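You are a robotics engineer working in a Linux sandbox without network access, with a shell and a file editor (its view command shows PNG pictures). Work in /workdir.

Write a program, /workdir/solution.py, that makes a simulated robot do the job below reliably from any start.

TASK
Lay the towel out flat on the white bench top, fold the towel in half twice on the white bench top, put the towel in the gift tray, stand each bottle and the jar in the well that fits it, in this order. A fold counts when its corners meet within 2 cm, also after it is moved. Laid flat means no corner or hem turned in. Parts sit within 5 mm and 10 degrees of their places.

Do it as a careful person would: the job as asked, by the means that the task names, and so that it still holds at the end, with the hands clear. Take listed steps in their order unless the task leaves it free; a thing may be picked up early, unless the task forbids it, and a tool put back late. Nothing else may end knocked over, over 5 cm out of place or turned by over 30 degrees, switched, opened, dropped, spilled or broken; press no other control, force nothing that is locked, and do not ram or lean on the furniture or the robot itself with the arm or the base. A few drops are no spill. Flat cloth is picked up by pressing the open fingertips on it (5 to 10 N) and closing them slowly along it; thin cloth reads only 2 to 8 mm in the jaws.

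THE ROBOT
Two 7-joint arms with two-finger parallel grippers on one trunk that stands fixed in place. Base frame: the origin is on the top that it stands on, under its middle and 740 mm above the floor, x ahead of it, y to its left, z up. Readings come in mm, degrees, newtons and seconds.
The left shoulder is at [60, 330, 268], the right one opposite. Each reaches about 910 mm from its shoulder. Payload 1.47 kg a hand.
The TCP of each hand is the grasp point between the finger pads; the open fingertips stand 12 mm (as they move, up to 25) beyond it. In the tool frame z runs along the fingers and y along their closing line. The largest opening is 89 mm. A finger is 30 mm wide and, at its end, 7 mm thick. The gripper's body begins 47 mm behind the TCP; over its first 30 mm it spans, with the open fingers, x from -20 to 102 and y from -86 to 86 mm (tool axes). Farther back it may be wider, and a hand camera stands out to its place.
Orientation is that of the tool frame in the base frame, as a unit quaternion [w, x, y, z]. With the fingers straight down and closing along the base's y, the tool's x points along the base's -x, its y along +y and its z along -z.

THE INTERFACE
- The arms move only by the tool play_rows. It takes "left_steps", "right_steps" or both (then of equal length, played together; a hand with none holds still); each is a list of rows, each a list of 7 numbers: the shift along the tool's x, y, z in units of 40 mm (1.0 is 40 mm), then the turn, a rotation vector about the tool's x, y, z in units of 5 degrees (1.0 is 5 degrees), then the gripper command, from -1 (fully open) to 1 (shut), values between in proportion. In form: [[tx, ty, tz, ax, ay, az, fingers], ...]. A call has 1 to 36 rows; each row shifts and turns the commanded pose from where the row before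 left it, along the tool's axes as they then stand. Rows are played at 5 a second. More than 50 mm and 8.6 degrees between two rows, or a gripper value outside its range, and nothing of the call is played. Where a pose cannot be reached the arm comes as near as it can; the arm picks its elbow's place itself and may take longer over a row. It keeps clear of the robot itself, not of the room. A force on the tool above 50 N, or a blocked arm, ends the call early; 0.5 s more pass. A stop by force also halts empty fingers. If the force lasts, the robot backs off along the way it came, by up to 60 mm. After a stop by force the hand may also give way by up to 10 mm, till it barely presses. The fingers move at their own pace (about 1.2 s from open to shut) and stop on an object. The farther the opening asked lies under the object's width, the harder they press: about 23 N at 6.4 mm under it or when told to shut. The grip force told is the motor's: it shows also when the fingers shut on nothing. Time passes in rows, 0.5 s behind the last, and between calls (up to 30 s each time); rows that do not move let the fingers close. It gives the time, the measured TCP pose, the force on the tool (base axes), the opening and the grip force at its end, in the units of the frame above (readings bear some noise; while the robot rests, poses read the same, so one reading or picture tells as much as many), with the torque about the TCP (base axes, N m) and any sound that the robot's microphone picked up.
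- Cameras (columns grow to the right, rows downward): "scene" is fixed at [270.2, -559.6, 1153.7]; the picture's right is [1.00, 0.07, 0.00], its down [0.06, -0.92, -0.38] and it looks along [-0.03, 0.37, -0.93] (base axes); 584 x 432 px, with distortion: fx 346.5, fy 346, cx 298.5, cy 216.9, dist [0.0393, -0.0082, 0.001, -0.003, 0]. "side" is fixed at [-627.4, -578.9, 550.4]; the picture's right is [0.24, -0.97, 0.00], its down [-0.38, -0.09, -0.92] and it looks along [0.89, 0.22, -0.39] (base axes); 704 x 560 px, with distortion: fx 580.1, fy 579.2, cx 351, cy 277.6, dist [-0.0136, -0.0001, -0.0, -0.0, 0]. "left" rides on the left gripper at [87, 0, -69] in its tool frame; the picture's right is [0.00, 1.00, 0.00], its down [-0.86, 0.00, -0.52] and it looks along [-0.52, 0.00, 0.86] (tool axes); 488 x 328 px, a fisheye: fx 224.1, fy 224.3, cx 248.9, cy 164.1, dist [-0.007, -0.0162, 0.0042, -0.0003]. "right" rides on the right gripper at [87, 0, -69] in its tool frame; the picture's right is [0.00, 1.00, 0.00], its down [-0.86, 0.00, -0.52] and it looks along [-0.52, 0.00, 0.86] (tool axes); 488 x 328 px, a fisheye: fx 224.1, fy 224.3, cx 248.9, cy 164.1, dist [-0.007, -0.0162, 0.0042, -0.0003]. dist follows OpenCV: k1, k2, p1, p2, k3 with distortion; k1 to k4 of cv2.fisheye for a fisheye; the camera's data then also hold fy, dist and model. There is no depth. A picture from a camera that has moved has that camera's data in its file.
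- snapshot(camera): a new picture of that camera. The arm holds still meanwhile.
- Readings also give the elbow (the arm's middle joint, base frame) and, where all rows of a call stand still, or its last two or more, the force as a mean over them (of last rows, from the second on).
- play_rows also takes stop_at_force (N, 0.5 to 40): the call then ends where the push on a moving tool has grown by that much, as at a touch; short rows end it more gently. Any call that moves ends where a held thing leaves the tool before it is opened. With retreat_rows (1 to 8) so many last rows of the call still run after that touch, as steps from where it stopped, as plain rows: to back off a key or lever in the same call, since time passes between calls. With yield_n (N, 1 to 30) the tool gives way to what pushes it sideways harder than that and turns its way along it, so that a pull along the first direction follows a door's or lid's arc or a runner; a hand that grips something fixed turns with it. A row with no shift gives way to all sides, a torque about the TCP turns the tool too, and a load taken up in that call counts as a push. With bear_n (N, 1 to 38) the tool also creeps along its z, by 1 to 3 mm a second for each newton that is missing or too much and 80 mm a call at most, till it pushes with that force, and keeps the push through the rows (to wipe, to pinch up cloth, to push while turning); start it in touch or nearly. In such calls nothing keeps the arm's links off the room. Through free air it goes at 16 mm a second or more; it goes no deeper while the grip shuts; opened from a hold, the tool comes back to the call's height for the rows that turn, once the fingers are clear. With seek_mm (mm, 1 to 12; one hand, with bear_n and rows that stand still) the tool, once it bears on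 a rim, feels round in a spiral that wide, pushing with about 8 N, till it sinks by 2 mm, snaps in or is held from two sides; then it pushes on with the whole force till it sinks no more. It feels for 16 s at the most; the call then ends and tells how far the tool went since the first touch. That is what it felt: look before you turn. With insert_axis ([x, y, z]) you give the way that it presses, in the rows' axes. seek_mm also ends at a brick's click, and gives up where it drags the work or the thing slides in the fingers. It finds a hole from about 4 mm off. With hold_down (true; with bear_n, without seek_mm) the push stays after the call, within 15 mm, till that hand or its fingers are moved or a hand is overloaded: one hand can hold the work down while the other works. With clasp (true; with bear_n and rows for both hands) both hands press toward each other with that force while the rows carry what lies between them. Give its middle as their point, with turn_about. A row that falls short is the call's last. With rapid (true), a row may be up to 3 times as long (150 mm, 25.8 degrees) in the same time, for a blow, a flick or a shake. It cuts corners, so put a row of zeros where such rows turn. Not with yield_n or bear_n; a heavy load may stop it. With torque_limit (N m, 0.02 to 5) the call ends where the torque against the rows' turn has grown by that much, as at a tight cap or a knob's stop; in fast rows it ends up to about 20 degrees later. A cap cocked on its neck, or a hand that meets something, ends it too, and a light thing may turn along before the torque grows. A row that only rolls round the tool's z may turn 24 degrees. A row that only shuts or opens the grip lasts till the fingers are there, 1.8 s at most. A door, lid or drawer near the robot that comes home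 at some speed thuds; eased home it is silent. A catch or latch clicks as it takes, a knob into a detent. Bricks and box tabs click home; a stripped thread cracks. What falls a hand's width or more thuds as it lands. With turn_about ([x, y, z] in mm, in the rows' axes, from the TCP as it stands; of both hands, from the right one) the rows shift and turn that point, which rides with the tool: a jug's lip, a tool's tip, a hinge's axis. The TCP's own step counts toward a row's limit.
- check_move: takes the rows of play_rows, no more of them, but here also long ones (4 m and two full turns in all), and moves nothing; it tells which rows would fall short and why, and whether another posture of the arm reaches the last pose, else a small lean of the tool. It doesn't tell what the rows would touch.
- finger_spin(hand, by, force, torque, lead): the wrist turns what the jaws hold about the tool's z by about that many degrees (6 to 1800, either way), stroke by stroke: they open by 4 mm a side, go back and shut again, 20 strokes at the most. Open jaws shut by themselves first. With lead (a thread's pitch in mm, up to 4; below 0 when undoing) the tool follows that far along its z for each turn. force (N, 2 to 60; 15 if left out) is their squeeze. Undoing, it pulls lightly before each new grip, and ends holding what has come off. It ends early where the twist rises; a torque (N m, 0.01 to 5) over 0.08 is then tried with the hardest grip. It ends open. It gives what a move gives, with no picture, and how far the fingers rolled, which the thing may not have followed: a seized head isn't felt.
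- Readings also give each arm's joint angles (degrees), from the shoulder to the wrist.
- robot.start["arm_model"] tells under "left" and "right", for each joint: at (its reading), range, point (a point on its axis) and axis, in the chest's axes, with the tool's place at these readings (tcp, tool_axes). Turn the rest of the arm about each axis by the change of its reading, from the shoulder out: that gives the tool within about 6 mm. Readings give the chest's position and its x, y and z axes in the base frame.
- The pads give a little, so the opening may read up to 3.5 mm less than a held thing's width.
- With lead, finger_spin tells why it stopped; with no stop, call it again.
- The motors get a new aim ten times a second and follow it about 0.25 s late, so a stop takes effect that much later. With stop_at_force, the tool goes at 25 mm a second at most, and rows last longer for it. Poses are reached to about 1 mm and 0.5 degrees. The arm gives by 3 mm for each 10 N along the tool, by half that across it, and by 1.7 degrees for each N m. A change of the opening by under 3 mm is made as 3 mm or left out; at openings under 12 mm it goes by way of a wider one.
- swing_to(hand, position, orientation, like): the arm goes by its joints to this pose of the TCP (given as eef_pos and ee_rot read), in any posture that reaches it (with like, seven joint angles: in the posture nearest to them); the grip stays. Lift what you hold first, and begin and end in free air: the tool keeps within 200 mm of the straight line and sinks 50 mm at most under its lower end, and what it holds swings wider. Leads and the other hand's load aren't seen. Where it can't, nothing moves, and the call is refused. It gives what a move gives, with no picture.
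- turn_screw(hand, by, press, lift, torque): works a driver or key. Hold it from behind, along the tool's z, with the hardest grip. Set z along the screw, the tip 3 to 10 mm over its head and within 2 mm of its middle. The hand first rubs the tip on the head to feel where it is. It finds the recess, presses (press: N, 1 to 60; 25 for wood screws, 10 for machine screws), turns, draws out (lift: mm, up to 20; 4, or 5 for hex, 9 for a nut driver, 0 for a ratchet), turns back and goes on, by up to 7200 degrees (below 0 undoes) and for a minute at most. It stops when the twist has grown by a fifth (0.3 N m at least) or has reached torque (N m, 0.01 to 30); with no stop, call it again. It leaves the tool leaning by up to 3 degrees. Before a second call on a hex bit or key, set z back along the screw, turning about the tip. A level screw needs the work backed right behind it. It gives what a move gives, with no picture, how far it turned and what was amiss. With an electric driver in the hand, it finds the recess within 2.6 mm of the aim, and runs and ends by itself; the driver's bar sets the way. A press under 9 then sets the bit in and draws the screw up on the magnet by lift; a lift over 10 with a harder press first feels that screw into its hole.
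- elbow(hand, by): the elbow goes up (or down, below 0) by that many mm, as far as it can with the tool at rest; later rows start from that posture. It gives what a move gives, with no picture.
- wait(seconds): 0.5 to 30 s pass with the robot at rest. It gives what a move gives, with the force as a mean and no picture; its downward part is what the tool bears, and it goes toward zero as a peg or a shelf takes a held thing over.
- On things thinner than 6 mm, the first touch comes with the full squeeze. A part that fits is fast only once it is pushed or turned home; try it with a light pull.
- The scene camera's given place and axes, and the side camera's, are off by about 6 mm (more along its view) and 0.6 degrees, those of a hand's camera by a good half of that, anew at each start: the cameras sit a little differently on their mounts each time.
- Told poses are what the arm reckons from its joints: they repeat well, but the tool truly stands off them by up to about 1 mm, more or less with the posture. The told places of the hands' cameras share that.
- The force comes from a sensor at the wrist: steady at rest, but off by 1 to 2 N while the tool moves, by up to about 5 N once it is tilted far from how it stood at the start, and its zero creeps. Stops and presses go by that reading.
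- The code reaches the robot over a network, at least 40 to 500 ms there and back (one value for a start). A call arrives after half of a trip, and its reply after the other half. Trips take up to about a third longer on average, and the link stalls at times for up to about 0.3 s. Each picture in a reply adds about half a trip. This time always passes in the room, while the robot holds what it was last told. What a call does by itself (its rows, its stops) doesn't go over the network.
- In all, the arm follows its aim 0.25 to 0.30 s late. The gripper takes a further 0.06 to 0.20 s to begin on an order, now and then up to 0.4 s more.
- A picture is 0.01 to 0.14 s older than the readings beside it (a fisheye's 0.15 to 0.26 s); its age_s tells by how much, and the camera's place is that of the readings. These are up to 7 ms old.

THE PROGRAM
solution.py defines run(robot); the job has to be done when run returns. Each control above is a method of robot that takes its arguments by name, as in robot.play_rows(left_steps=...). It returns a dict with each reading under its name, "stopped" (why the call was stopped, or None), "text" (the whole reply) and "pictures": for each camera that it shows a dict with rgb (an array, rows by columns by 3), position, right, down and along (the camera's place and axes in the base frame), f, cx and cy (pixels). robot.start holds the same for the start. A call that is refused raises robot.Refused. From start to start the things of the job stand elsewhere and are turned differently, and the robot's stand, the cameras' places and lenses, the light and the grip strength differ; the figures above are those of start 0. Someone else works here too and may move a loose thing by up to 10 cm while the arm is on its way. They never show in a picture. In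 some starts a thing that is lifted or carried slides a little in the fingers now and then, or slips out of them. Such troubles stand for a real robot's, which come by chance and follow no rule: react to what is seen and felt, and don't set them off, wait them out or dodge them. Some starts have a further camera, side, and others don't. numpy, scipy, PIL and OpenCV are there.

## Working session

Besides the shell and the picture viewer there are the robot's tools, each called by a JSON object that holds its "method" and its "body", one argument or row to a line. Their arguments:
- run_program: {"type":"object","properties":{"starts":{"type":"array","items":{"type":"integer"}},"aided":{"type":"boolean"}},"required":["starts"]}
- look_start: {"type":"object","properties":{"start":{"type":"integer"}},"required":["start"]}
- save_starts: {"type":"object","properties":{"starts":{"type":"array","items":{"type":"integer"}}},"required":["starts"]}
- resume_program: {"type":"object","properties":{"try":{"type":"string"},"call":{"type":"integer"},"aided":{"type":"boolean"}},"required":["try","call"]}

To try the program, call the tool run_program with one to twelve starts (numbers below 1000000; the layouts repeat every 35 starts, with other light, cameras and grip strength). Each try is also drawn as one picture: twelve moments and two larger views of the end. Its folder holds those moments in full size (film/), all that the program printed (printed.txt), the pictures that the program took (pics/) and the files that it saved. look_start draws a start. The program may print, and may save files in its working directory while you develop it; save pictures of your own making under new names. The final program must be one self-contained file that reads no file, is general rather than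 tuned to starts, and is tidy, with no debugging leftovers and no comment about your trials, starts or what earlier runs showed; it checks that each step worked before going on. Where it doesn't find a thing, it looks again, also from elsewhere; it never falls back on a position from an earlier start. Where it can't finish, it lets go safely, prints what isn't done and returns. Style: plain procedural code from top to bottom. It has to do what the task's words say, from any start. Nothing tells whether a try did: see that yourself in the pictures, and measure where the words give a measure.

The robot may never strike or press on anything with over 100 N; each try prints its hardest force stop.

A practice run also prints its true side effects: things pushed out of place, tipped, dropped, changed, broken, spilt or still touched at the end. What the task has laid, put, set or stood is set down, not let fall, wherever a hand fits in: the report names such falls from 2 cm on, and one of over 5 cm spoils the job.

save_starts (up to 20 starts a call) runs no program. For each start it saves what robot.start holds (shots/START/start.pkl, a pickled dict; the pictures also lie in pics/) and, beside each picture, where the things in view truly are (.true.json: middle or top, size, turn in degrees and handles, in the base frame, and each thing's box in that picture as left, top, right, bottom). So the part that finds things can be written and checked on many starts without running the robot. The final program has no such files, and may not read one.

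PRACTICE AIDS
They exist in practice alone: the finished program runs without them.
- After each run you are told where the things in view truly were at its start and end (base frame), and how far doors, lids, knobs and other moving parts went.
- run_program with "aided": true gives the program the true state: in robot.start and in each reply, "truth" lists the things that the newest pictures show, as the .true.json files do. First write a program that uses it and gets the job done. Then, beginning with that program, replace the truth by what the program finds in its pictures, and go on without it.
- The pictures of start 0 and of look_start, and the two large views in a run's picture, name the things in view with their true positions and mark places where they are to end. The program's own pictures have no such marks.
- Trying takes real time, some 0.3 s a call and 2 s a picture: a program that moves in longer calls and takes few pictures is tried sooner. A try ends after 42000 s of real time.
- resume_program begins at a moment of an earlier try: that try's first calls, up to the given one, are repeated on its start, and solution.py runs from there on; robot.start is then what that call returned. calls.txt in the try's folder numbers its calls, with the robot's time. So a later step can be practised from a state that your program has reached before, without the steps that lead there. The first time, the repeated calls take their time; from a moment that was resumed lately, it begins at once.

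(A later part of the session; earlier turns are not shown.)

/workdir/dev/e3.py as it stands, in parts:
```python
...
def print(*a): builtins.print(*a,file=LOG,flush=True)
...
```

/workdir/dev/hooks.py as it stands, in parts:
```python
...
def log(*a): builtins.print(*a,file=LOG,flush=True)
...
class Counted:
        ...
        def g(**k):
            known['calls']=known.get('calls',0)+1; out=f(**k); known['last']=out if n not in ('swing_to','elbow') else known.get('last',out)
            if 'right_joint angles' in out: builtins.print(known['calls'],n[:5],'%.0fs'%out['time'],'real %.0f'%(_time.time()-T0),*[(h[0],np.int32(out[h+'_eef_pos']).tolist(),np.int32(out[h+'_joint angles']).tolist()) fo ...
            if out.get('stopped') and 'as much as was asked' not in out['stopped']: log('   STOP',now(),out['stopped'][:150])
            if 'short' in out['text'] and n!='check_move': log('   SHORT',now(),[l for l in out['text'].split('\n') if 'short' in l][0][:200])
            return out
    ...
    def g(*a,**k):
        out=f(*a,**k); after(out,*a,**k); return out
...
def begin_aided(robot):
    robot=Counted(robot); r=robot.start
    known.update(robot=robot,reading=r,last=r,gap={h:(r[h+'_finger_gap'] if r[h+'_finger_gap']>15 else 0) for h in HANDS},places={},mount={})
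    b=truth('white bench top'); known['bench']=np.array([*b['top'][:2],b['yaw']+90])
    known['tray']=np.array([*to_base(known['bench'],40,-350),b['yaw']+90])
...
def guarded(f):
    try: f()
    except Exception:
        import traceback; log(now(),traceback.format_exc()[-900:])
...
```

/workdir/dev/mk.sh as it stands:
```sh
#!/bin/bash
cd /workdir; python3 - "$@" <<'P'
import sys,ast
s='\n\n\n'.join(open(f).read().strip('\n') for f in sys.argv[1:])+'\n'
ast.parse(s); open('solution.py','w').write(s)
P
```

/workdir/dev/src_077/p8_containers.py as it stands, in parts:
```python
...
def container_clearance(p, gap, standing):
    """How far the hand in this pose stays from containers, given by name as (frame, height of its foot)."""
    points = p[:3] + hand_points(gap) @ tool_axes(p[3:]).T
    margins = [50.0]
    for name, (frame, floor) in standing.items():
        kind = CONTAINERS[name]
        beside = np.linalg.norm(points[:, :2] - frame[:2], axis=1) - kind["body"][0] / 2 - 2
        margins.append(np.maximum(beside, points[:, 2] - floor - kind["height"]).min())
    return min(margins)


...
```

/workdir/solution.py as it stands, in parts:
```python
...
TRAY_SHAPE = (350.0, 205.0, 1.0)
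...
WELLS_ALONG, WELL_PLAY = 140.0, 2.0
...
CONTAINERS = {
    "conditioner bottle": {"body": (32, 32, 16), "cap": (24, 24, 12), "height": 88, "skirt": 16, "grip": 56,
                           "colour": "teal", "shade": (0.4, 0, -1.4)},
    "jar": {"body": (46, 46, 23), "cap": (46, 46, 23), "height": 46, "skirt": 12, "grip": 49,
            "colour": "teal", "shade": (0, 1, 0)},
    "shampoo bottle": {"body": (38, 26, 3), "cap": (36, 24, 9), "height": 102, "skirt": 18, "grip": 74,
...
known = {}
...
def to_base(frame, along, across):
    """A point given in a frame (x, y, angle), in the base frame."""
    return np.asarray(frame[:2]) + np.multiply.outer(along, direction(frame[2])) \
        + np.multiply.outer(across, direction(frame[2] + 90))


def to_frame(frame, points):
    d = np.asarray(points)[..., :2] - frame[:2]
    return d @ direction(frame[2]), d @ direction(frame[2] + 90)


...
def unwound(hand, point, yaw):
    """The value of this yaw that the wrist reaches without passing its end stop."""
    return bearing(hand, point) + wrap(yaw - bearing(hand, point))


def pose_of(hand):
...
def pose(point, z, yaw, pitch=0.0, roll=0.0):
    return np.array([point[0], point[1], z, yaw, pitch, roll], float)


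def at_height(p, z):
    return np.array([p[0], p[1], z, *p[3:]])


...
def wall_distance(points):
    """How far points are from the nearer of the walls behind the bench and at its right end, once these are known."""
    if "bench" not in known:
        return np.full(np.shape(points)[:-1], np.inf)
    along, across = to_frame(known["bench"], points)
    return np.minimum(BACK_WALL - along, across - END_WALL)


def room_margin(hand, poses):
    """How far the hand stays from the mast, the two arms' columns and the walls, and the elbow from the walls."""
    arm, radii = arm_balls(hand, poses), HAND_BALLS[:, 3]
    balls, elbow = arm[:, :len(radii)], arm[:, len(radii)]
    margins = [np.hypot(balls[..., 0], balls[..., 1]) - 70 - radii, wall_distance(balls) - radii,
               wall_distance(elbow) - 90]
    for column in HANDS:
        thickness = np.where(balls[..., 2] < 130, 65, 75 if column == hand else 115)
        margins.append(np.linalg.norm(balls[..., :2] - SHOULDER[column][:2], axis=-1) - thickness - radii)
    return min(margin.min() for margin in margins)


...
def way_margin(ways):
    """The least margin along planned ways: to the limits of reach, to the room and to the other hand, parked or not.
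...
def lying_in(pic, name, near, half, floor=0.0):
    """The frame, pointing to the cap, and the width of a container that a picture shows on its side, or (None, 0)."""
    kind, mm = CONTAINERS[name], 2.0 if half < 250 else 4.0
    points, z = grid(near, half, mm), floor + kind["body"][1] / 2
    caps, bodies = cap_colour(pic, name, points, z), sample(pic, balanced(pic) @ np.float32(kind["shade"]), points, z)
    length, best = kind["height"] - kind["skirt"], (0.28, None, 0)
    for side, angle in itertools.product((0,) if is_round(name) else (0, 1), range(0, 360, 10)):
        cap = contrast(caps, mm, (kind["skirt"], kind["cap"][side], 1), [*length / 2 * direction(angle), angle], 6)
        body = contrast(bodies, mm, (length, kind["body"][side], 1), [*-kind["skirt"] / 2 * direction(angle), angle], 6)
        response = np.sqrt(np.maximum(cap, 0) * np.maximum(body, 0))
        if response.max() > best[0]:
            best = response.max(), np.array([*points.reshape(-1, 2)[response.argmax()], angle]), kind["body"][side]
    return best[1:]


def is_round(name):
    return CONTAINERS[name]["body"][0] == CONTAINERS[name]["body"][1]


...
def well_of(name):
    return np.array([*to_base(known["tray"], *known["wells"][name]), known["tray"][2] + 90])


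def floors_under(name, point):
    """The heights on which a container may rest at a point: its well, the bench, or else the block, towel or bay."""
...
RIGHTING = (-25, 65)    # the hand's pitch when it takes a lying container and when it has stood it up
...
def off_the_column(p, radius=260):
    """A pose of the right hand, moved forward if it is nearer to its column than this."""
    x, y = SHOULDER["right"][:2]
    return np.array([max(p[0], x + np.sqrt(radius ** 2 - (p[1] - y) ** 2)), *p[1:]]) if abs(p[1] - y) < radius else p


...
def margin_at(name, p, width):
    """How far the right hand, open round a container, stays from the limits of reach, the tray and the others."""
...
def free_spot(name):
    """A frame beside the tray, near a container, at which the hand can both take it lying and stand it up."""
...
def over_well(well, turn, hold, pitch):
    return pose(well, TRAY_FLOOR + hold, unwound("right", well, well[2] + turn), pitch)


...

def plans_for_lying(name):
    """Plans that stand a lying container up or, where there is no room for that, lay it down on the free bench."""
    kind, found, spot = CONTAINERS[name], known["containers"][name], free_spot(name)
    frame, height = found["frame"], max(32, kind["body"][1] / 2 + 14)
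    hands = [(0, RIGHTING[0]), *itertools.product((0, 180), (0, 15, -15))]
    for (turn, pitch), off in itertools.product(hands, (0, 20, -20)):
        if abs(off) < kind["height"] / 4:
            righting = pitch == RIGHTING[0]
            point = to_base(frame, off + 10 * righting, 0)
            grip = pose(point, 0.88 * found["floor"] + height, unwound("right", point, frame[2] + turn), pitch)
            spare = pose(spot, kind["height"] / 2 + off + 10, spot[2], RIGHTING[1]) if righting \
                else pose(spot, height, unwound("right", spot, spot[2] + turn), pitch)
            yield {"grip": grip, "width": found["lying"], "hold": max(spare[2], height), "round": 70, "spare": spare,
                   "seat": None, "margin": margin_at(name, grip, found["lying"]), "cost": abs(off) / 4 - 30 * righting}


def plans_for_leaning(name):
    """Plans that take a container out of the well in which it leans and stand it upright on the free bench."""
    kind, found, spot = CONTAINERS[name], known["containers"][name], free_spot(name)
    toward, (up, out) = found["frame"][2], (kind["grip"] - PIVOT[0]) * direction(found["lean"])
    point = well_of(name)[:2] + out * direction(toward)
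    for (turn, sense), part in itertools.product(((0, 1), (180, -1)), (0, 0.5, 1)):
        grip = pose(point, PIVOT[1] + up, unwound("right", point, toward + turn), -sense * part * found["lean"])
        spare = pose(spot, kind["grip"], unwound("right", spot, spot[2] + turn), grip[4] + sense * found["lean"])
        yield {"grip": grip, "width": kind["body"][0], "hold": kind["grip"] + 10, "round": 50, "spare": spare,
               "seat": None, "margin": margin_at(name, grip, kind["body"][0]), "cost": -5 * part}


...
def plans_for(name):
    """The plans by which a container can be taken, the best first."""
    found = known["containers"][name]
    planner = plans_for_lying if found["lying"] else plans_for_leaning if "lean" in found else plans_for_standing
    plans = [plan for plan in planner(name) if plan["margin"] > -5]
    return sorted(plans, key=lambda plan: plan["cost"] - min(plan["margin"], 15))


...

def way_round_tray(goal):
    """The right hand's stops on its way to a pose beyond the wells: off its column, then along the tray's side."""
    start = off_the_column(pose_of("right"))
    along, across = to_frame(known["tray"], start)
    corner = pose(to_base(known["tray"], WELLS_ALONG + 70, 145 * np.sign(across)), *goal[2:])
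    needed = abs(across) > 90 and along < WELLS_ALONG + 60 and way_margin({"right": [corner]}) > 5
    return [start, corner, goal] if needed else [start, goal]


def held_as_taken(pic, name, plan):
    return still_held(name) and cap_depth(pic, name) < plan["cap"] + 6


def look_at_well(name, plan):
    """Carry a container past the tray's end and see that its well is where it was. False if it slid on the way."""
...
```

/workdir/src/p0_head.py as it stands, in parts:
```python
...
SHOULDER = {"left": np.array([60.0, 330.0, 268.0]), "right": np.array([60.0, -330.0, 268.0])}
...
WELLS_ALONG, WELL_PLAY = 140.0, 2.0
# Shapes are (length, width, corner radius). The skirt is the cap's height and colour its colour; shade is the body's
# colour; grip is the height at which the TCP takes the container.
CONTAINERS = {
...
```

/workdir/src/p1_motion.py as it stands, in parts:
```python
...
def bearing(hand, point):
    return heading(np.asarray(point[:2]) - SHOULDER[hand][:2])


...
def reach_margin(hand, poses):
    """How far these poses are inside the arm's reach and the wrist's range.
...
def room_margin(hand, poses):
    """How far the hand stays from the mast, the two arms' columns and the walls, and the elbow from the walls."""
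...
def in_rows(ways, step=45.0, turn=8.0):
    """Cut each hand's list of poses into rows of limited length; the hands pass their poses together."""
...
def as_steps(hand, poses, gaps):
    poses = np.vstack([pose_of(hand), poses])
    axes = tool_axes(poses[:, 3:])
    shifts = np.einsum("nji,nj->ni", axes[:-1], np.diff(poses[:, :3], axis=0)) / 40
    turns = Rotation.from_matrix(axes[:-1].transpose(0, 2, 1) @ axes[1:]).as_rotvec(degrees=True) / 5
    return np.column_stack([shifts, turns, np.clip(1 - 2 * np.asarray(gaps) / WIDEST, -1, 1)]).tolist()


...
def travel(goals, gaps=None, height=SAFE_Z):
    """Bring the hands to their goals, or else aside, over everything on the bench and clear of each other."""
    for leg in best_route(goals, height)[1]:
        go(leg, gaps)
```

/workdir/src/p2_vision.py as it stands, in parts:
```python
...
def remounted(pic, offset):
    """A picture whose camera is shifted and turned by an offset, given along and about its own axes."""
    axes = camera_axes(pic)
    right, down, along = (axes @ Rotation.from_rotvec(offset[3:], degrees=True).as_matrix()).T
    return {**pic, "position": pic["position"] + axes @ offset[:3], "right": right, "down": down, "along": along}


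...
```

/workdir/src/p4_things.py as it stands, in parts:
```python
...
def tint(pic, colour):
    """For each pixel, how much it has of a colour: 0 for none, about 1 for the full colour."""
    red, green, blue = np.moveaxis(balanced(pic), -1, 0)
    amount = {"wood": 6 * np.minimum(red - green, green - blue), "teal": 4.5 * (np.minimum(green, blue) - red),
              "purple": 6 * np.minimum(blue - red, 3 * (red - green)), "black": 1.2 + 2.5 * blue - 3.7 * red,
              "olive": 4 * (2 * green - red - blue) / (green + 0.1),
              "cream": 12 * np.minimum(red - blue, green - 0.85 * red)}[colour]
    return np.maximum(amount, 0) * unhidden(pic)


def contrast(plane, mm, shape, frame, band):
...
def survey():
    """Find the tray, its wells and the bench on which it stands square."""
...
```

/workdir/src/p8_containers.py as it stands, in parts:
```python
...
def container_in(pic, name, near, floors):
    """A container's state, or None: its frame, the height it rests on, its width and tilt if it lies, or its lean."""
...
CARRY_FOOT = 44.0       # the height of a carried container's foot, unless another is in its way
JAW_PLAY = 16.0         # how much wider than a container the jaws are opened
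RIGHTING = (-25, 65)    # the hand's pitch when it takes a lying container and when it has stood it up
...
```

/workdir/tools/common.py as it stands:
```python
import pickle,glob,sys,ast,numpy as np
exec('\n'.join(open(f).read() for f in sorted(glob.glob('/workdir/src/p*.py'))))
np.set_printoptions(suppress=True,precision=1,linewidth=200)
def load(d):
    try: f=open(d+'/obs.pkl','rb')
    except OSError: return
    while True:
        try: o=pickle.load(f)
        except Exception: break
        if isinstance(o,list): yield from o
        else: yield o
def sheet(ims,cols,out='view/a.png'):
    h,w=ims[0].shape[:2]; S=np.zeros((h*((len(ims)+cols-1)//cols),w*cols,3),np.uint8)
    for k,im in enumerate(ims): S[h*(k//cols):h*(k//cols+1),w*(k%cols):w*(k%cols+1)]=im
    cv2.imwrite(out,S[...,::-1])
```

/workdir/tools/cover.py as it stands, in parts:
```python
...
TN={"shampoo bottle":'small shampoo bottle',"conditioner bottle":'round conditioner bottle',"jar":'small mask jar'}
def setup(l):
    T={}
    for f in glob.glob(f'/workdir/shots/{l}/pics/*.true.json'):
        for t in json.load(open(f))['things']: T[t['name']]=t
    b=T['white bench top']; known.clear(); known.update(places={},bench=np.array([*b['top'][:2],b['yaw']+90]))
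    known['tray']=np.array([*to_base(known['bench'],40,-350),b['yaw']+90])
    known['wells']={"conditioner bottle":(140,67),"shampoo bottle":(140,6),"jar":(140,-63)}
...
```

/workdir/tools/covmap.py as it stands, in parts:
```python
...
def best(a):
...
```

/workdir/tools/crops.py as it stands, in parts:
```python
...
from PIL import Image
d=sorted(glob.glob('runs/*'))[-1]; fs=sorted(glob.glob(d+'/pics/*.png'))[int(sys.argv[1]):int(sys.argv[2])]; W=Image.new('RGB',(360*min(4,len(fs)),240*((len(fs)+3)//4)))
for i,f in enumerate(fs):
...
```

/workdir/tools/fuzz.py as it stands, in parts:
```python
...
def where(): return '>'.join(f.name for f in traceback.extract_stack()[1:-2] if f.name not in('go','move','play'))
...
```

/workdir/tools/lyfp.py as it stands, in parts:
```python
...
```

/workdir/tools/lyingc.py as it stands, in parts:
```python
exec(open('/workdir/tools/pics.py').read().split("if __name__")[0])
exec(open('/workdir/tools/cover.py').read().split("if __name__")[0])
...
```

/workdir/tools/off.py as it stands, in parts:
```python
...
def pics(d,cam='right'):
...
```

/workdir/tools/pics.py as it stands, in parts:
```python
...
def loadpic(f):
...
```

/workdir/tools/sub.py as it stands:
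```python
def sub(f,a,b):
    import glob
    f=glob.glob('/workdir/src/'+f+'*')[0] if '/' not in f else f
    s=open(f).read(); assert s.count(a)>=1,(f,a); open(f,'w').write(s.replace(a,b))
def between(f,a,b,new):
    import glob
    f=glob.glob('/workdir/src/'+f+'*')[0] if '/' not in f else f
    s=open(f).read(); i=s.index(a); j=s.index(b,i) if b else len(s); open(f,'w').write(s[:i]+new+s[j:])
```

View /workdir/view/a.png

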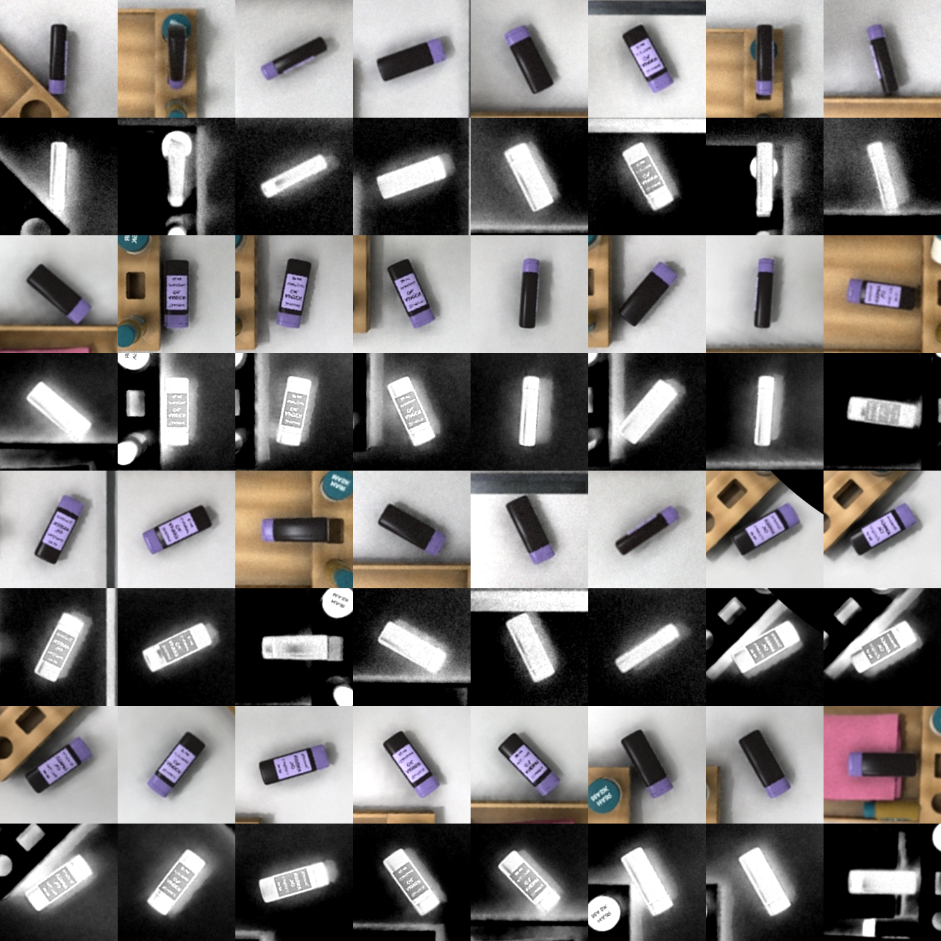

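```bash
cd /workdir && cat > /tmp/e.py <<'P'
exec(open('/workdir/tools/sub.py').read())
between('p4','    amount = {"wood"','    return np.maximum(amount, 0)','''    amount = {"wood": 6 * np.minimum(red - green, green - blue),
              "teal": 4.5 * (np.minimum(green, blue) - red),
              "purple": 6 * np.minimum(blue - red, 3 * (red - green)),
              "cream": 12 * np.minimum(red - blue, green - 0.85 * red),
              "olive or teal": 4 * (2 * green - red - blue) / (green + 0.1),
              "black or purple": np.maximum(2 - 5 * red, 5 * (blue - np.maximum(red, green)))}[colour]
''')
sub('p0','"olive"','"olive or teal"'); sub('p0','"black"','"black or purple"')
sub('p0',"shade is the body's\n# colour; grip is","shade is that of\n# the body and its label; grip is")
P
python3 /tmp/e.py; python3 tools/lyfp.py | tail -1; python3 tools/lyingc.py s | awk '{printf "%s | ", $0}'
```

```text
shampoo bottle true [0.45, 0.46, 0.47, 0.48, 0.48, 0.5, 0.5, 0.51, 0.51, 0.54, 0.55, 0.56, 0.56, 0.56, 0.56, 0.57, 0.57, 0.57, 0.57, 0.57, 0.59, 0.59, 0.6, 0.61, 0.61, 0.61, 0.61, 0.62, 0.64, 0.65, 0.68, 0.69] false [0.1, 0.1, 0.1, 0.1, 0.1, 0.1, 0.1, 0.1, 0.1, 0.1, 0.1, 0.1]
081_start69 19.0 off 7 ([-1, 0], 90, 26) | 083_start60 53.0 off 1 ([-1, 0], 90, 26) | 083_start60 19.0 off 8 ([0, -1], 150, 26) | 084_start39 13.0 off 0 ([-1, 1], 340, 38) | 084_start39 13.0 off 0 ([0, 2], 240, 38) | 084_start39 13.0 off 1 ([2, 0], 60, 38) | 084_start60 70.0 off 11 ([0, 4], 90, 26) | 084_start60 19.0 off 5 ([0, 0], 260, 26) | 101_start42 13.0 off 6 ([0, 0], 40, 38) | 102_start0 13.0 off 3 ([-4, -1], 90, 38) | 102_start0 13.0 off 3 ([0, 0], 100, 38) | 102_start0 13.0 off 4 ([0, -2], 70, 38) | 102_start0 19.0 off 13 ([0, -1], 270, 26) | 102_start13 13.0 off 7 ([0, 0], 310, 38) | 103_start37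 19.0 off 12 ([0, 0], 270, 26) | 104_start4 18.0 off 1 ([1, 2], 190, 26) | 105_start13 13.0 off 3 ([0, 0], 300, 38) | 105_start13 13.0 off 5 ([0, 0], 150, 38) | 105_start18 31.0 off 2 ([2, 0], 180, 38) | 105_start18 13.0 off 4 ([0, 0], 30, 38) | 105_start18 13.0 off 3 ([1, 0], 60, 38) | 105_start4 19.0 off 3 ([-1, 1], 330, 26) | 105_start44 13.0 off 73 ([1, 0], 330, 38) | 105_start44 13.0 off 3 ([0, 0], 330, 38) | 105_start44 13.0 off 21 ([0, 0], 330, 38) | 105_start44 13.0 off 2 ([0, 0], 130, 38) | 106_start113 13.0 off 5 ([-1, 0], 340, 38) | 106_start113 13.0 off 4 ([0, 0], 50, 38) | 107_start169 13.0 off 4 ([0, 0], 50, 38) | 107_start169 13.0 off 1 ([-1, -1], 60, 38) | 107_start169 13.0 off 0 ([0, 0], 60, 38) | 109_start163 36.0 off 4 ([1, 0], 180, 38) | 
```

```bash
cd /workdir && cat dev/res.sh; tail -12 runs/109_start163/solution.py | cut -c1-400; cat > /tmp/e.py <<'P'
exec(open('/workdir/tools/sub.py').read())
sub('p4','''    kind, mm = CONTAINERS[name], 2.0 if half < 250 else 4.0
''','''    kind = CONTAINERS[name]
    mm, least = (2.0, 0.38) if half < 250 else (4.0, 0.28)
''')
sub('p4','(0.28, None, 0)','(least, None, 0)')
between('p8','def plans_for_lying','def plans_for_leaning','''def plans_for_lying(name):
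    """Plans that stand a lying container up or, where there is no room for that, lay it down on the free bench.

    A round one in the bay rolls down beside the towel, where only upright fingers get deep enough.
    """
    kind, found, spot = CONTAINERS[name], known["containers"][name], free_spot(name)
    frame, height = found["frame"], max(32, kind["body"][1] / 2 + 14)
    sunk = is_round(name) and found["tilt"] == 90 and len(floors_under(name, frame)) > 1
    hands = [(0, 0), (180, 0)] if sunk else [(0, RIGHTING[0]), *itertools.product((0, 180), (0, 15, -15))]
    for (turn, pitch), off in itertools.product(hands, (0, 20, -20)):
        if abs(off) < kind["height"] / 4:
            righting = turn == 0 and pitch + found["tilt"] <= RIGHTING[1]
            point, z = to_base(frame, off + 10 * righting, 0), 0.88 * found["floor"] + height - 4 * sunk
            grip = pose(point, z, unwound("right", point, frame[2] + turn), pitch)
            spare = pose(spot, kind["height"] / 2 + off + 10, spot[2], pitch + found["tilt"]) if righting \\
                else pose(spot, height, unwound("right", spot, spot[2] + turn), pitch)
            yield {"grip": grip, "width": found["lying"], "hold": max(spare[2], height), "round": 70, "spare": spare,
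                   "seat": None, "margin": margin_at(name, grip, found["lying"]), "cost": abs(off) / 4 - 30 * righting}


''')
sub('p1','''    margins = [np.hypot(balls[..., 0], balls[..., 1]) - 70 - radii, wall_distance(balls) - radii,
               wall_distance(elbow) - 90]
''','''    before_mast = np.maximum(balls[..., 0] - np.where(balls[..., 2] < 150, 65, 25), 0)
    margins = [np.hypot(before_mast, balls[..., 1]) - 45 - radii, wall_distance(balls) - radii,
               wall_distance(elbow) - 90]
''')
between('p8','def way_round_tray','def held_as_taken','''def way_round_tray(goal):
    """The right hand's stops on its way to a pose beyond the wells: off its column, then along a side of the tray."""
    here, ways = at_height(pose_of("right"), goal[2]), []
    along, across = to_frame(known["tray"], here)
    if along < -TRAY_SHAPE[0] / 2:
        ways = [[off_the_column(pose(to_base(known["tray"], -140, side), *here[2:])),
                 pose(to_base(known["tray"], WELLS_ALONG + 70, side), *goal[2:]), goal]
                for side in sorted((145, -145), key=lambda side: -side * across) if abs(side - across) < 235]
    elif abs(across) > 90 and along < WELLS_ALONG + 60:
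        ways = [[off_the_column(here), pose(to_base(known["tray"], WELLS_ALONG + 70, 145 * np.sign(across)), *goal[2:]), goal]]
    return ways


''')
P
python3 /tmp/e.py; cat > /tmp/k.py <<'P'
exec(open('/workdir/tools/cover.py').read().split("if __name__")[0])
for l in (0,1,2,3,4,6,11,14,16,20,21,23,24,25,28,29,30,-6):
    setup(abs(l))
    if l<0: known['containers']['jar']['frame'][:2]=31,-99
    for name,c in known['containers'].items():
        a,ac=to_frame(known['tray'],c['frame'])
        if a>-175: continue
        P=plans_for(name)
        if not P: print(l,name,'NO PLAN'); continue
        p=P[0]; g=at_height(p['grip'],p['hold']+44); pose_of=lambda h:g
        if p['seat'] is None: print(l,name,'aside',g,p['margin']); continue
        goal=over_well(well_of(name),p['seat'],p['hold']+44,g[4])+[75,0,0,0,0,0]
        print(l,name[:3],'across %d'%ac,np.int32(g),'m %d'%p['margin'],'goal',int(goal[3]),[(np.int32(w[0][:2]).tolist(),int(way_margin({'right':[g,w[0]]})),int(way_margin({'right':w}))) for w in way_round_tray(goal)],'straight',int(way_margin({'right':[g,off_the_column(g),goal]})))
P
python3 /tmp/k.py
```

```text
#!/bin/bash
# res.sh rundir 'python statements' [extra dev files]
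cd /workdir; r=$1; s=$2; shift 2
{ echo "def job():"; echo "$s" | sed 's/^/    /'; echo "def run(robot):"; echo "    restore(robot,$(cat runs/$r/known.txt)); guarded(job)"; } > /tmp/var.py
dev/mk.sh src/p*.py dev/hooks.py dev/f0.py "$@" /tmp/var.py
        log(now(),'INJECT',name,tpos(name),tcorners(),tspread()); return
    _carry(name,plan,stops)
wrap_fn('transfer',lambda out,name,*a: log(now(),'  towel',tcorners(),tspread()))
TRIES=3


def job():
    global WHO
    WHO={'conditioner bottle':(-45,-10,50),'shampoo bottle':(-30,0,40),'jar':(-60,10,50)}
    log(see_through(stand_containers,3)); log(see_through(towel_still_in_place,2)); clear_hands()
def run(robot):
    restore(robot,{'tray': [359.4852152466298, -599.6494494676928, -0.06491811628525382], 'bench': [319.8818030428182, -249.60435274183516, -0.06491811628525382], 'mount': [-0.6634626351103431, 2.3312261100506295, -6.46050689951958, -0.014288678457310387, -0.11498698214424667, -0.033092359473399446], 'wells': {'conditioner bottle': [140.2470996674558, 64.73690146770838], 'jar': [140.05096742341757
0 sha across -114 [  58 -514  121  -61  -12    0] m 62 goal -89 [([220, -545], 65, 83)] straight 65
1 jar across -119 [  68 -519   96  -92  -12    0] m 17 goal -74 [([220, -545], 82, 81)] straight 81
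2 sha across -103 [  42 -653  118  -20    0    0] m 75 goal -90 [([170, -695], 104, 83)] straight 83
3 jar across -143 [  76 -543   93  -82    0    0] m 14 goal -89 [([220, -545], 63, 83)] straight 63
4 jar across -26 [  82 -226   99   76  -24    0] m 8 goal 120 [([319, -345], 4, 61), ([220, -55], 8, 73)] straight 8
6 jar across 23 [  55 -176   99   53  -24    0] m 23 goal 90 [([220, -55], 24, 74), ([319, -345], 24, 83)] straight 24
11 sha across -188 [ 166 -488  121 -117  -12    0] m 22 goal -90 [([293, -445], 47, 83)] straight 47
14 con across -82 [  67 -482  106  -83  -24    0] m 53 goal -90 [([220, -545], 53, 83), ([308, -255], -3, 83)] straight 53
16 jar across -112 [  90 -712   93  -91    0    0] m 14 goal -105 [([220, -745], 105, 58)] straight 84
20 sha across -189 [ 126 -589  118  -63    0    0] m 62 goal -89 [([220, -545], 105, 83)] straight 83
21 sha across -63 [   8 -563  118 -166    0    0] m 77 goal -89 [([119, -645], 86, 83), ([318, -355], -2, 19)] straight 77
23 con across -128 [  94 -728  100  -80    0    0] m 46 goal -90 [([220, -745], 105, 57)] straight 83
23 jar across -37 [ 105 -637   93  -50    0    0] m 14 goal -105 [([220, -745], 104, 58), ([287, -455], 104, 84)] straight 84
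24 jar across -193 [ 149 -493   96  -59  -12    0] m 17 goal -60 [([293, -445], 78, 77)] straight 77
25 shampoo bottle aside [ 170.  -321.   124.1   -1.   -24.     0. ] 8.22232016341783
28 sha across -132 [  65 -732  118  -86    0    0] m 19 goal -89 [([220, -745], 105, 54)] straight 83
28 jar across -152 [ 143 -752   93  -48    0    0] m 14 goal -90 [([220, -745], 104, 58)] straight 83
29 sha across -141 [  95 -541  118  -89    0    0] m 35 goal -89 [([220, -545], 73, 83)] straight 73
30 jar across -164 [ 131 -464   99  -40  -24    0] m 17 goal -90 [([293, -445], 46, 83)] straight 46
-6 jar NO PLAN
```

```bash
cd /workdir && cat > /tmp/e.py <<'P'
exec(open('/workdir/tools/sub.py').read())
between('p8','def way_round_tray','def held_as_taken','''def way_round_tray(goal):
    """The right hand's stops on its way to a pose beyond the wells: off its column, then along the tray's side."""
    tray, start = known["tray"], pose_of("right")
    along, across = to_frame(tray, start)
    if along < -TRAY_SHAPE[0] / 2 and abs(across) < LANE:
        beside = pose(to_base(tray, -140, LANE * np.sign(across - to_frame(tray, SHOULDER["right"])[1])), *start[2:])
        start = beside if way_margin({"right": [start, off_the_column(beside)]}) > 0 else start
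    start = off_the_column(start)
    along, across = to_frame(tray, start)
    corner = pose(to_base(tray, WELLS_ALONG + 70, LANE * np.sign(across)), *goal[2:])
    needed = abs(across) > 90 and along < WELLS_ALONG + 60 and way_margin({"right": [corner]}) > 5
    return [start, corner, goal] if needed else [start, goal]


''')
sub('p8','JAW_PLAY = 16.0 ','LANE = 145.0            # how far from the tray\'s middle line containers are carried past it\nJAW_PLAY = 16.0 ')
P
python3 /tmp/e.py; cat > /tmp/k.py <<'P'
exec(open('/workdir/tools/cover.py').read().split("if __name__")[0])
setup(6); known['containers']={}
pt=np.array([31.,-99]); b=bearing('right',pt)
print('   ',*['%9d'%p for p in (-33,-24,-12,0,12,24,33)])
for t in range(-165,166,15):
    print('%4d'%(b+t),*['%4d/%4d'%(reach_margin('right',g),room_margin('right',g)) for g in (np.array([pose(pt,z,b+t,p) for z in (50,90,130,170)]) for p in (-33,-24,-12,0,12,24,33))])
P
python3 /tmp/k.py; grep -n "" runs/111_start251/calls.txt | sed -n '235,262p' | cut -d: -f2 | tr '\n' ';'
```

```text
          -33       -24       -12         0        12        24        33
 -67 -275/ -72 -190/ -67  -73/ -21    9/  -7    0/ -55   -4/-100   -7/ -86
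 -52 -215/ -50 -155/ -47  -54/ -14   54/ -11   38/ -48   27/ -87   21/ -99
 -37 -121/  -8  -96/ -18  -26/ -11   76/ -19   75/ -39   59/ -69   50/ -89
 -22  -21/ -10  -22/ -15    9/ -19   76/ -24  114/ -29   92/ -46   80/ -59
  -7   83/ -23   57/ -24   50/ -25   76/ -27  111/ -29  127/ -30  111/ -32
   7  128/ -31  113/ -30   91/ -29   76/ -27   91/ -26  113/ -24  128/ -23
  22  157/ -37  136/ -34  111/ -29   76/ -24   50/ -20   57/ -15   83/ -12
  37  181/ -39  155/ -34  122/ -27   76/ -19    9/ -17  -22/  -9  -21/   0
  52  201/ -51  171/ -43  131/ -44   76/ -42  -26/ -33  -96/ -19 -121/  -1
  67  215/ -68  183/ -70  138/ -69   76/ -59  -54/ -44 -155/ -26 -215/ -14
  82  224/ -77  190/ -87  142/ -77   76/ -65  -73/ -49 -190/ -54 -275/ -48
  97  227/ -92  193/-106  144/ -77   76/ -65  -79/ -49 -206/ -72 -291/ -72
 112  224/ -86  190/-100  142/ -71   76/ -59  -73/ -44 -190/ -67 -275/ -72
 127  215/ -99  183/ -87  138/ -58   76/ -48  -54/ -35 -155/ -47 -215/ -50
 142  201/ -89  171/ -69  131/ -40   76/ -32  -26/ -22  -96/ -18 -121/  -8
 157  181/ -59  155/ -46  122/ -29   76/ -24    9/ -19  -22/ -15  -21/ -10
 172  157/ -32  136/ -30  111/ -29   76/ -27   50/ -25   57/ -24   83/ -23
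 187  128/ -23  113/ -24   91/ -26   76/ -27   91/ -29  113/ -30  128/ -31
 202   83/ -12   57/ -15   50/ -20   76/ -24  111/ -29  127/ -34  111/ -37
 217  -21/   0  -22/  -4    9/ -11   76/ -19  114/ -27   92/ -34   80/ -39
 232 -121/  14  -96/   6  -26/  -1   76/ -11   75/ -37   59/ -36   50/ -51
 247 -215/ -14 -155/ -25  -54/  -6   54/  -7   38/ -48   27/ -61   21/ -59
 262 -275/ -48 -190/ -54  -73/ -17    9/  -7    0/ -56   -4/ -87   -7/ -77
235 514.2 s play_rows;236 515.3 s play_rows;237 517.0 s play_rows;238 518.9 s play_rows;239 520.4 s elbow;240 521.9 s play_rows;241 523.2 s elbow;242 523.5 s snapshot;243 526.4 s play_rows;244 526.7 s snapshot;245 529.9 s play_rows;246 532.1 s play_rows;247 534.2 s elbow;248 535.9 s play_rows;249 536.2 s snapshot;250 539.6 s play_rows;251 540.0 s check_move;252 541.2 s play_rows;253 541.6 s snapshot;254 543.6 s play_rows;255 547.5 s play_rows;256 551.2 s play_rows;257 551.5 s snapshot;258 553.0 s play_rows;259 557.2 s play_rows;260 559.2 s play_rows;261 559.6 s snapshot;262 563.3 s play_rows;
```

```bash
cd /workdir && cat > dev/e43.py <<'P'
def job():
    travel({'right':pose([260,-160],190,20)}); texts=set()
    for pt in ([31.,-99],[0.,-90]):
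        pt=np.array(pt); b=bearing('right',pt); log(pt)
        for t in range(-165,1,15):
            row=[]
            for p in (-24,-12,0,12,24):
                way=[pose([200,-160],170,b+t,p)]+[pose(pt,z,b+t,p) for z in (170,130,90,50)]
                rows=in_rows({'right':[pose_of('right'),*way]},200,40)['right']
                tx=known['robot'].check_move(right_steps=as_steps('right',rows,np.full(len(rows),62)))['text']
                ok='every row is in reach' in tx; row.append('%s%4d'%(' ok' if ok else ' --',room_margin('right',np.array(way[1:]))))
                if not ok and len(texts)<8: texts.add('%d %d %d '%(b+t,p,len(rows))+tx[:260].replace('\n',' '))
            log('%4d'%(b+t),*row)
    for t in texts: log(t)
def run(robot):
    begin_aided(robot); guarded(job)
P
dev/mk.sh src/p*.py dev/hooks.py dev/e43.py
```

```text
(no output)
```

{"method": "run_program", "body": {
  "starts": [251],
  "aided": true
}}

```text
start 251: the program ran to its end; ended at 53 s after 123 calls; force stops 0; side effects: none; picture: runs/112_start251/film.png
truly, at the start (base frame, mm): towel middle [294.0, 435.0, 21.0], its own corners [[304.0, 374.0, 3.0], [376.0, 472.0, 3.0], [191.0, 531.0, 3.0], [293.0, 311.0, 19.0]], 29% lying open; white bench top top [320.0, 150.0, 0.0], turned -90.0 degrees; tray top [328.0, -200.0, 5.0], turned -90.0 degrees; round conditioner bottle middle [555.0, -405.0, 44.0], turned -63.0 degrees; small shampoo bottle middle [310.0, -354.0, 51.0], turned 33.0 degrees; small mask jar middle [55.0, -176.0, 23.0], turned 53.0 degrees; gift tray middle [360.0, -200.0, 13.0], turned -90.0 degrees
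truly, at the end (base frame, mm): towel middle [294.0, 435.0, 21.0], its own corners [[304.0, 374.0, 3.0], [376.0, 472.0, 3.0], [191.0, 531.0, 3.0], [293.0, 311.0, 19.0]], 29% lying open; white bench top top [320.0, 150.0, 0.0], turned -90.0 degrees; tray top [328.0, -200.0, 5.0], turned -90.0 degrees; round conditioner bottle middle [555.0, -405.0, 44.0], turned -63.0 degrees; small shampoo bottle middle [310.0, -354.0, 51.0], turned 33.0 degrees; small mask jar middle [55.0, -176.0, 23.0], turned 53.0 degrees; gift tray middle [360.0, -200.0, 13.0], turned -90.0 degrees
```

```bash
cd /workdir && cat runs/112_start251/log.txt; dev/mk.sh dev/solution_111.py
```

```text
[ 31. -99.]
 -67  -- -67  -- -21  ok  -7  ok -55  ---100
 -52  -- -47  -- -14  ok -11  ok -48  -- -87
 -37  -- -18  ok -11  ok -19  ok -39  -- -69
 -22  ok -15  ok -19  ok -24  ok -29  ok -46
  -7  -- -24  -- -25  -- -27  -- -29  -- -30
   7  -- -30  -- -29  -- -27  -- -26  -- -24
  22  -- -34  -- -29  -- -24  -- -20  -- -15
  37  -- -34  -- -27  -- -19  -- -17  --  -9
  52  -- -43  ok -44  ok -42  -- -33  -- -19
  67  ok -70  ok -69  ok -59  ok -44  -- -26
  82  ok -87  ok -77  ok -65  ok -49  -- -54
  97  ---106  -- -77  -- -65  ok -49  -- -72
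[  0. -90.]
 -60  -- -53  --  -4  ok -17  -- -61  ---104
 -45  -- -37  -- -15  -- -24  -- -53  -- -88
 -30  -- -18  -- -24  -- -31  -- -43  -- -68
 -15  -- -28  -- -31  -- -35  -- -38  -- -44
   0  -- -36  -- -36  -- -36  -- -37  -- -37
  14  -- -41  -- -38  -- -35  -- -32  -- -29
  29  -- -43  -- -38  -- -31  -- -25  -- -19
  44  -- -58  -- -56  -- -48  -- -37  -- -23
  59  -- -80  ok -73  ok -62  ok -48  ok -32
  74  ---100  -- -72  -- -71  ok -56  -- -37
  89  -- -97  -- -68  -- -74  -- -58  -- -39
 104  ---100  -- -71  -- -72  -- -56  -- -50
-67 -12 7 right hand would fall short: row 6, 7 (row 6: the arm would meet the robot's body; short by 15.0 mm and 0.0 degrees; another posture of the arm reaches the last pose)
-67 -24 7 right hand would fall short: row 4, 5, 6, 7 (row 4: joint 4, 7 at its end (1 is at the shoulder); short by 45.0 mm and 0.0 degrees; another posture of the arm reaches the last pose)
-37 -24 6 right hand would fall short: row 5 (row 5: the arm would meet the robot's body; short by 4.0 mm and 0.0 degrees; another posture of the arm reaches the last pose)
-37 24 6 right hand would fall short: row 3, 4, 5, 6 (row 3: the arm would meet the robot's body; short by 15.0 mm and 0.0 degrees; no clear posture reaches the last pose from here; it does with the tool turned by [11.0, -8.0, 6.0] degrees about the base axes)
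-67 24 7 right hand would fall short: row 5, 6, 7 (row 5: the arm would meet the robot's body; short by 19.0 mm and 0.0 degrees; no clear posture reaches the last pose from here; it does with the tool turned by [6.0, 13.0, -4.0] degrees about the base axes)
-52 -12 6 right hand would fall short: row 6 (row 6: the arm would meet the robot's body; short by 19.0 mm and 0.0 degrees; another posture of the arm reaches the last pose)
-52 -24 6 right hand would fall short: row 4, 5, 6 (row 4: joint 4, 7 at its end (1 is at the shoulder); short by 8.0 mm and 0.0 degrees; another posture of the arm reaches the last pose)
-52 24 6 right hand would fall short: row 3, 4, 5, 6 (row 3: the arm would meet the robot's body; short by 22.0 mm and 0.0 degrees; no clear posture reaches the last pose from here; it does with the tool turned by [8.0, -11.0, 6.0] degrees about the base axes)
```

```bash
cd /workdir && cat > /tmp/e.py <<'P'
exec(open('/workdir/tools/sub.py').read())
sub('p1','np.where(balls[..., 2] < 150, 65, 25), 0)','np.where(balls[..., 2] < 150, 80, 35), 0)')
sub('p1','np.hypot(before_mast, balls[..., 1]) - 45 - radii','np.hypot(before_mast, balls[..., 1]) - 33 - radii')
P
python3 /tmp/e.py; OMP_NUM_THREADS=1 python3 tools/covmap.py 6 jar -40 -250 | tail -10; cat tools/fuzz.py | head -30; cat > /tmp/k.py <<'P'
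exec(open('/workdir/tools/lyingc.py').read().split("\nif __name__")[0])
for d in ['runs/101_start37','runs/101_start69','runs/102_start0','runs/102_start4','runs/105_start4']:
    K=eval(open(d+'/known.txt').read()); known.update(tray=np.array(K['tray']),bench=np.array(K['bench']),wells=K['wells'],places={}); seen={}
    for o in load(d):
        if o['tag']=='cont' and o['what']!='jar':
            t=[t for t in o['all'] or [] if t['name']==TN[o['what']]]; p=o['cam']['position'][:2]
            if t and 5<t[0]['tilt']<80 and np.linalg.norm(p-t[0]['centre'][:2])<60 and seen.setdefault(t[0]['tilt'],[]).append(1) is None and len(seen[t[0]['tilt']])<3:
                r=container_in(o['cam'],o['what'],p,floors_under(o['what'],p)); print(d,o['what'],t[0]['tilt'],int(np.linalg.norm(p-t[0]['centre'][:2])),r and {k:round(v) for k,v in r.items() if k!='frame'})
P
python3 /tmp/k.py; grep -h "look shampoo" runs/102_start0/log.txt runs/105_start4/log.txt | grep -E ", (59|50)\)"
```

```text
 120    3   17   33   38   56   47   48   60   43   27    9
 100   -8    8   20   29   34   38   40   47   37   18    0
  80  -16    1    6   14   24   30   40   36   30   13   -5
  60    .   -7   -3    8   17   25   34   24   20   12    .
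  40    .    .   -3    5   10   25   24   14   16   10  -11
  20    .    .   -3    4    8   20   22   15   16    5  -14
   0    .    .   -3    4    8   20   26   14   15    7  -12
 -20    .    .   -3   -2   10   20   19   15   17    7  -12
 -40    .    .   -3   -2    8   20   15   15   15   11   -8
 -60    .    3   -3   -2    9   19   15   15   15   12   -8
exec(open('/workdir/tools/common.py').read())
import traceback,collections,time
P={}; G={}; worst=collections.defaultdict(list)
def pose_of(h): return P[h].copy()
def gap_of(h): return max(G[h],3.0)
def keep_elbow_in(h): pass
def unwind(h): pass
def picture(c): return {'position':np.array([0,0,490.])}
def where(): return '>'.join(f.name for f in traceback.extract_stack()[1:-2] if f.name not in('go','move','play'))
def play(rows,gaps=None,**o):
    left,right=(rows.get(h,pose_of(h)) for h in HANDS)
    if hand_clearance(left,right)<min(5,hand_clearance(pose_of('left'),pose_of('right'))-2): raise Trouble('meet '+where()+' %.0f'%hand_clearance(left,right))
    for h,r in rows.items():
        for nm,f,lim in(('reach',reach_margin,-8),('room',room_margin,-8)):
            m=f(h,r)
            if m<lim: k=np.argmin([f(h,q) for q in r]); worst[nm,h,where()].append((round(m),np.int32(r[k]).tolist()))
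        P[h]=r[-1].copy(); G[h]=np.broadcast_to((gaps or {}).get(h,known['gap'][h]),len(r))[-1]; known['gap'][h]=G[h]
def pull_taut(frame,z,yaws):
    span=max(rng.choice([235,410,495]),np.linalg.norm(P['left'][:2]-P['right'][:2])); move(joined([side_by_side(frame,0,span,z,yaws)])); return span
_mr=make_room; used=collections.Counter()
def make_room(*a):
    b={h:pose_of(h) for h in HANDS}; _mr(*a)
    if any((b[h]!=P[h]).any() for h in HANDS): used[tray]+=1
TR=[(360,-600,0),(360,-400,0),(360,-300,0),(360,-250,0),(360,-200,0),(360,-150,0),(310,-550,0),(260,-500,0),(607,-382,45),(537,-311,45)]
for i in map(int,sys.argv[2:]):
    tray=TR[i]; rng=np.random.default_rng(i); t0=time.time(); worst.clear(); n=0
    known.clear(); known.update(places={},tray=np.array(tray,float),missed=[],gap=dict.fromkeys(HANDS,WIDEST),robot=type('R',(),{'Refused':KeyError})); known['bench']=np.array([*to_base(tray,-40,350),tray[2]])
    for h in HANDS: P[h]=parked(h); G[h]=WIDEST
    def rp():
        while True:
runs/101_start37 shampoo bottle 34 23 {'floor': 26, 'lying': 0}
runs/101_start37 shampoo bottle 34 22 {'floor': 26, 'lying': 0}
runs/101_start37 conditioner bottle 10 17 {'floor': 0, 'lying': 0}
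runs/101_start37 conditioner bottle 10 9 {'floor': 0, 'lying': 0}
runs/101_start69 shampoo bottle 36 23 {'floor': 26, 'lying': 0}
runs/101_start69 shampoo bottle 36 26 {'floor': 26, 'lying': 0}
runs/101_start69 conditioner bottle 10 11 {'floor': 0, 'lying': 0}
runs/101_start69 conditioner bottle 10 8 {'floor': 0, 'lying': 0}
runs/102_start0 shampoo bottle 59 14 {'floor': 26, 'lying': 26, 'tilt': 90}
runs/102_start0 shampoo bottle 59 12 {'floor': 26, 'lying': 26, 'tilt': 90}
runs/102_start4 shampoo bottle 27 20 {'floor': 26, 'lying': 0}
runs/102_start4 shampoo bottle 27 17 {'floor': 26, 'lying': 0}
runs/105_start4 shampoo bottle 50 26 {'floor': 5, 'lying': 26, 'tilt': 90}
runs/105_start4 shampoo bottle 50 7 {'floor': 26, 'lying': 26, 'tilt': 90}
[c258 502s] look shampoo bottle ([501.3, -418.4, 90.0], 26.0, 26) ([501.0, -407.0, 51.0], -91.0, 59)
[c260 504s] look shampoo bottle ([503.3, -418.4, 90.0], 26.0, 26) ([501.0, -407.0, 51.0], -91.0, 59)
[c207 276s] look shampoo bottle None ([499.0, -217.0, 54.0], 80.0, 50)
[c223 294s] look shampoo bottle ([499.0, -220.4, 270.0], 26.0, 26, 0.0) ([499.0, -217.0, 54.0], 80.0, 50)
[c235 307s] look shampoo bottle ([499.0, -220.4, 270.0], 26.0, 26, 0.0) ([499.0, -217.0, 54.0], 80.0, 50)
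```

```bash
cd /workdir && cat > tools/mkknown.py <<'P'
# mkknown.py rundir: known.txt for a run without hooks
exec(open('/workdir/tools/pics.py').read().split("if __name__")[0])
d=sys.argv[1]; it=iter(sorted(glob.glob(d+'/pics/*.png'),key=lambda f:int(os.path.basename(f).split('_')[0])))
known.update(places={},mount={})
def picture(c):
    f=next(f for f in it if f.endswith('_'+c+'.png') and '/000_' not in f); return remounted(loadpic(f),known['mount'].get(c,np.zeros(6)))
def look_down(*a): return 'right',picture('right')
def travel(*a,**k): pass
survey(); K=dict(tray=known['tray'].tolist(),bench=known['bench'].tolist(),mount=known['mount']['right'].tolist(),wells={k:[float(x) for x in v] for k,v in known['wells'].items()})
open(d+'/known.txt','w').write(repr(K)); print(np.round(K['tray'],1),np.round(K['mount'],1))
P
python3 tools/mkknown.py runs/111_start249; python3 tools/mkknown.py runs/111_start251; python3 -c "
import json
for s,n in ((249,306),(249,311),(251,275),(251,283)): print(s,n,{k:v for k,v in json.load(open(f'/workdir/runs/111_start{s}/pics/{n}_right.json')).items() if 'time' in k})"; ls runs/111_start249/pics/*.png | grep -v 000_ | grep -n 306_; ls runs/111_start251/pics/*.png | grep -v 000_| grep -n 283_; grep snapshot runs/111_start249/calls.txt | sed -n '46,54p' | tr '\n' ';'; grep snapshot runs/111_start251/calls.txt | sed -n '40,46p' | tr '\n' ';'
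```

```text
[ 361.6 -200.1    0.1] [ 0.2  1.6 -2.4 -0.2 -0.2  0.1]
[ 360.2 -199.5   -0.1] [-7.7  2.1  7.5 -0.2  0.4 -0.3]
249 306 {}
249 311 {}
251 275 {}
251 283 {}
48:runs/111_start249/pics/306_right.png
44:runs/111_start251/pics/283_right.png
256 508.5 s snapshot;260 514.4 s snapshot;265 523.0 s snapshot;270 530.4 s snapshot;271 530.9 s snapshot;273 534.0 s snapshot;275 536.1 s snapshot;277 537.9 s snapshot;287 554.1 s snapshot;217 481.4 s snapshot;220 486.4 s snapshot;227 498.8 s snapshot;234 510.4 s snapshot;242 523.5 s snapshot;244 526.7 s snapshot;249 536.2 s snapshot;
```

```bash
cd /workdir && echo "TRIES=4" > /tmp/t3.py; dev/res.sh 111_start249 'log(see_through(stand_containers,2)); log(see_through(towel_still_in_place,2)); clear_hands()' /tmp/t3.py
```

```text
(no output)
```

{"method": "resume_program", "body": {
  "try": "111_start249",
  "call": 270,
  "aided": true
}}

```text
start 249: the program ran to its end; ended at 674 s after 95 calls; force stops 0; side effects: none; picture: runs/113_start249/film.png
truly, at the start (base frame, mm): towel middle [363.0, 371.0, 19.0], its own corners [[389.0, 316.0, 3.0], [444.0, 416.0, 3.0], [225.0, 452.0, 3.0], [351.0, 237.0, 4.0]], 33% lying open; white bench top top [320.0, 150.0, 0.0], turned -90.0 degrees; tray top [328.0, -200.0, 5.0], turned -90.0 degrees; round conditioner bottle middle [426.0, -450.0, 44.0], turned 12.0 degrees; small shampoo bottle middle [576.0, -286.0, 51.0], turned 63.0 degrees; small mask jar middle [82.0, -226.0, 23.0], turned -134.0 degrees; gift tray middle [360.0, -200.0, 13.0], turned -90.0 degrees
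truly, at the end (base frame, mm): towel middle [328.0, -203.0, 17.0], its own corners [[429.0, -139.0, 14.0], [431.0, -136.0, 8.0], [419.0, -141.0, 26.0], [432.0, -135.0, 21.0]], 26% lying open; white bench top top [320.0, 150.0, 0.0], turned -90.0 degrees; tray top [328.0, -202.0, 5.0], turned -90.0 degrees; round conditioner bottle middle [498.0, -135.0, 49.0], turned -63.0 degrees; small shampoo bottle middle [500.0, -196.0, 56.0], turned 92.0 degrees; small mask jar middle [500.0, -264.0, 28.0], turned -73.0 degrees
```

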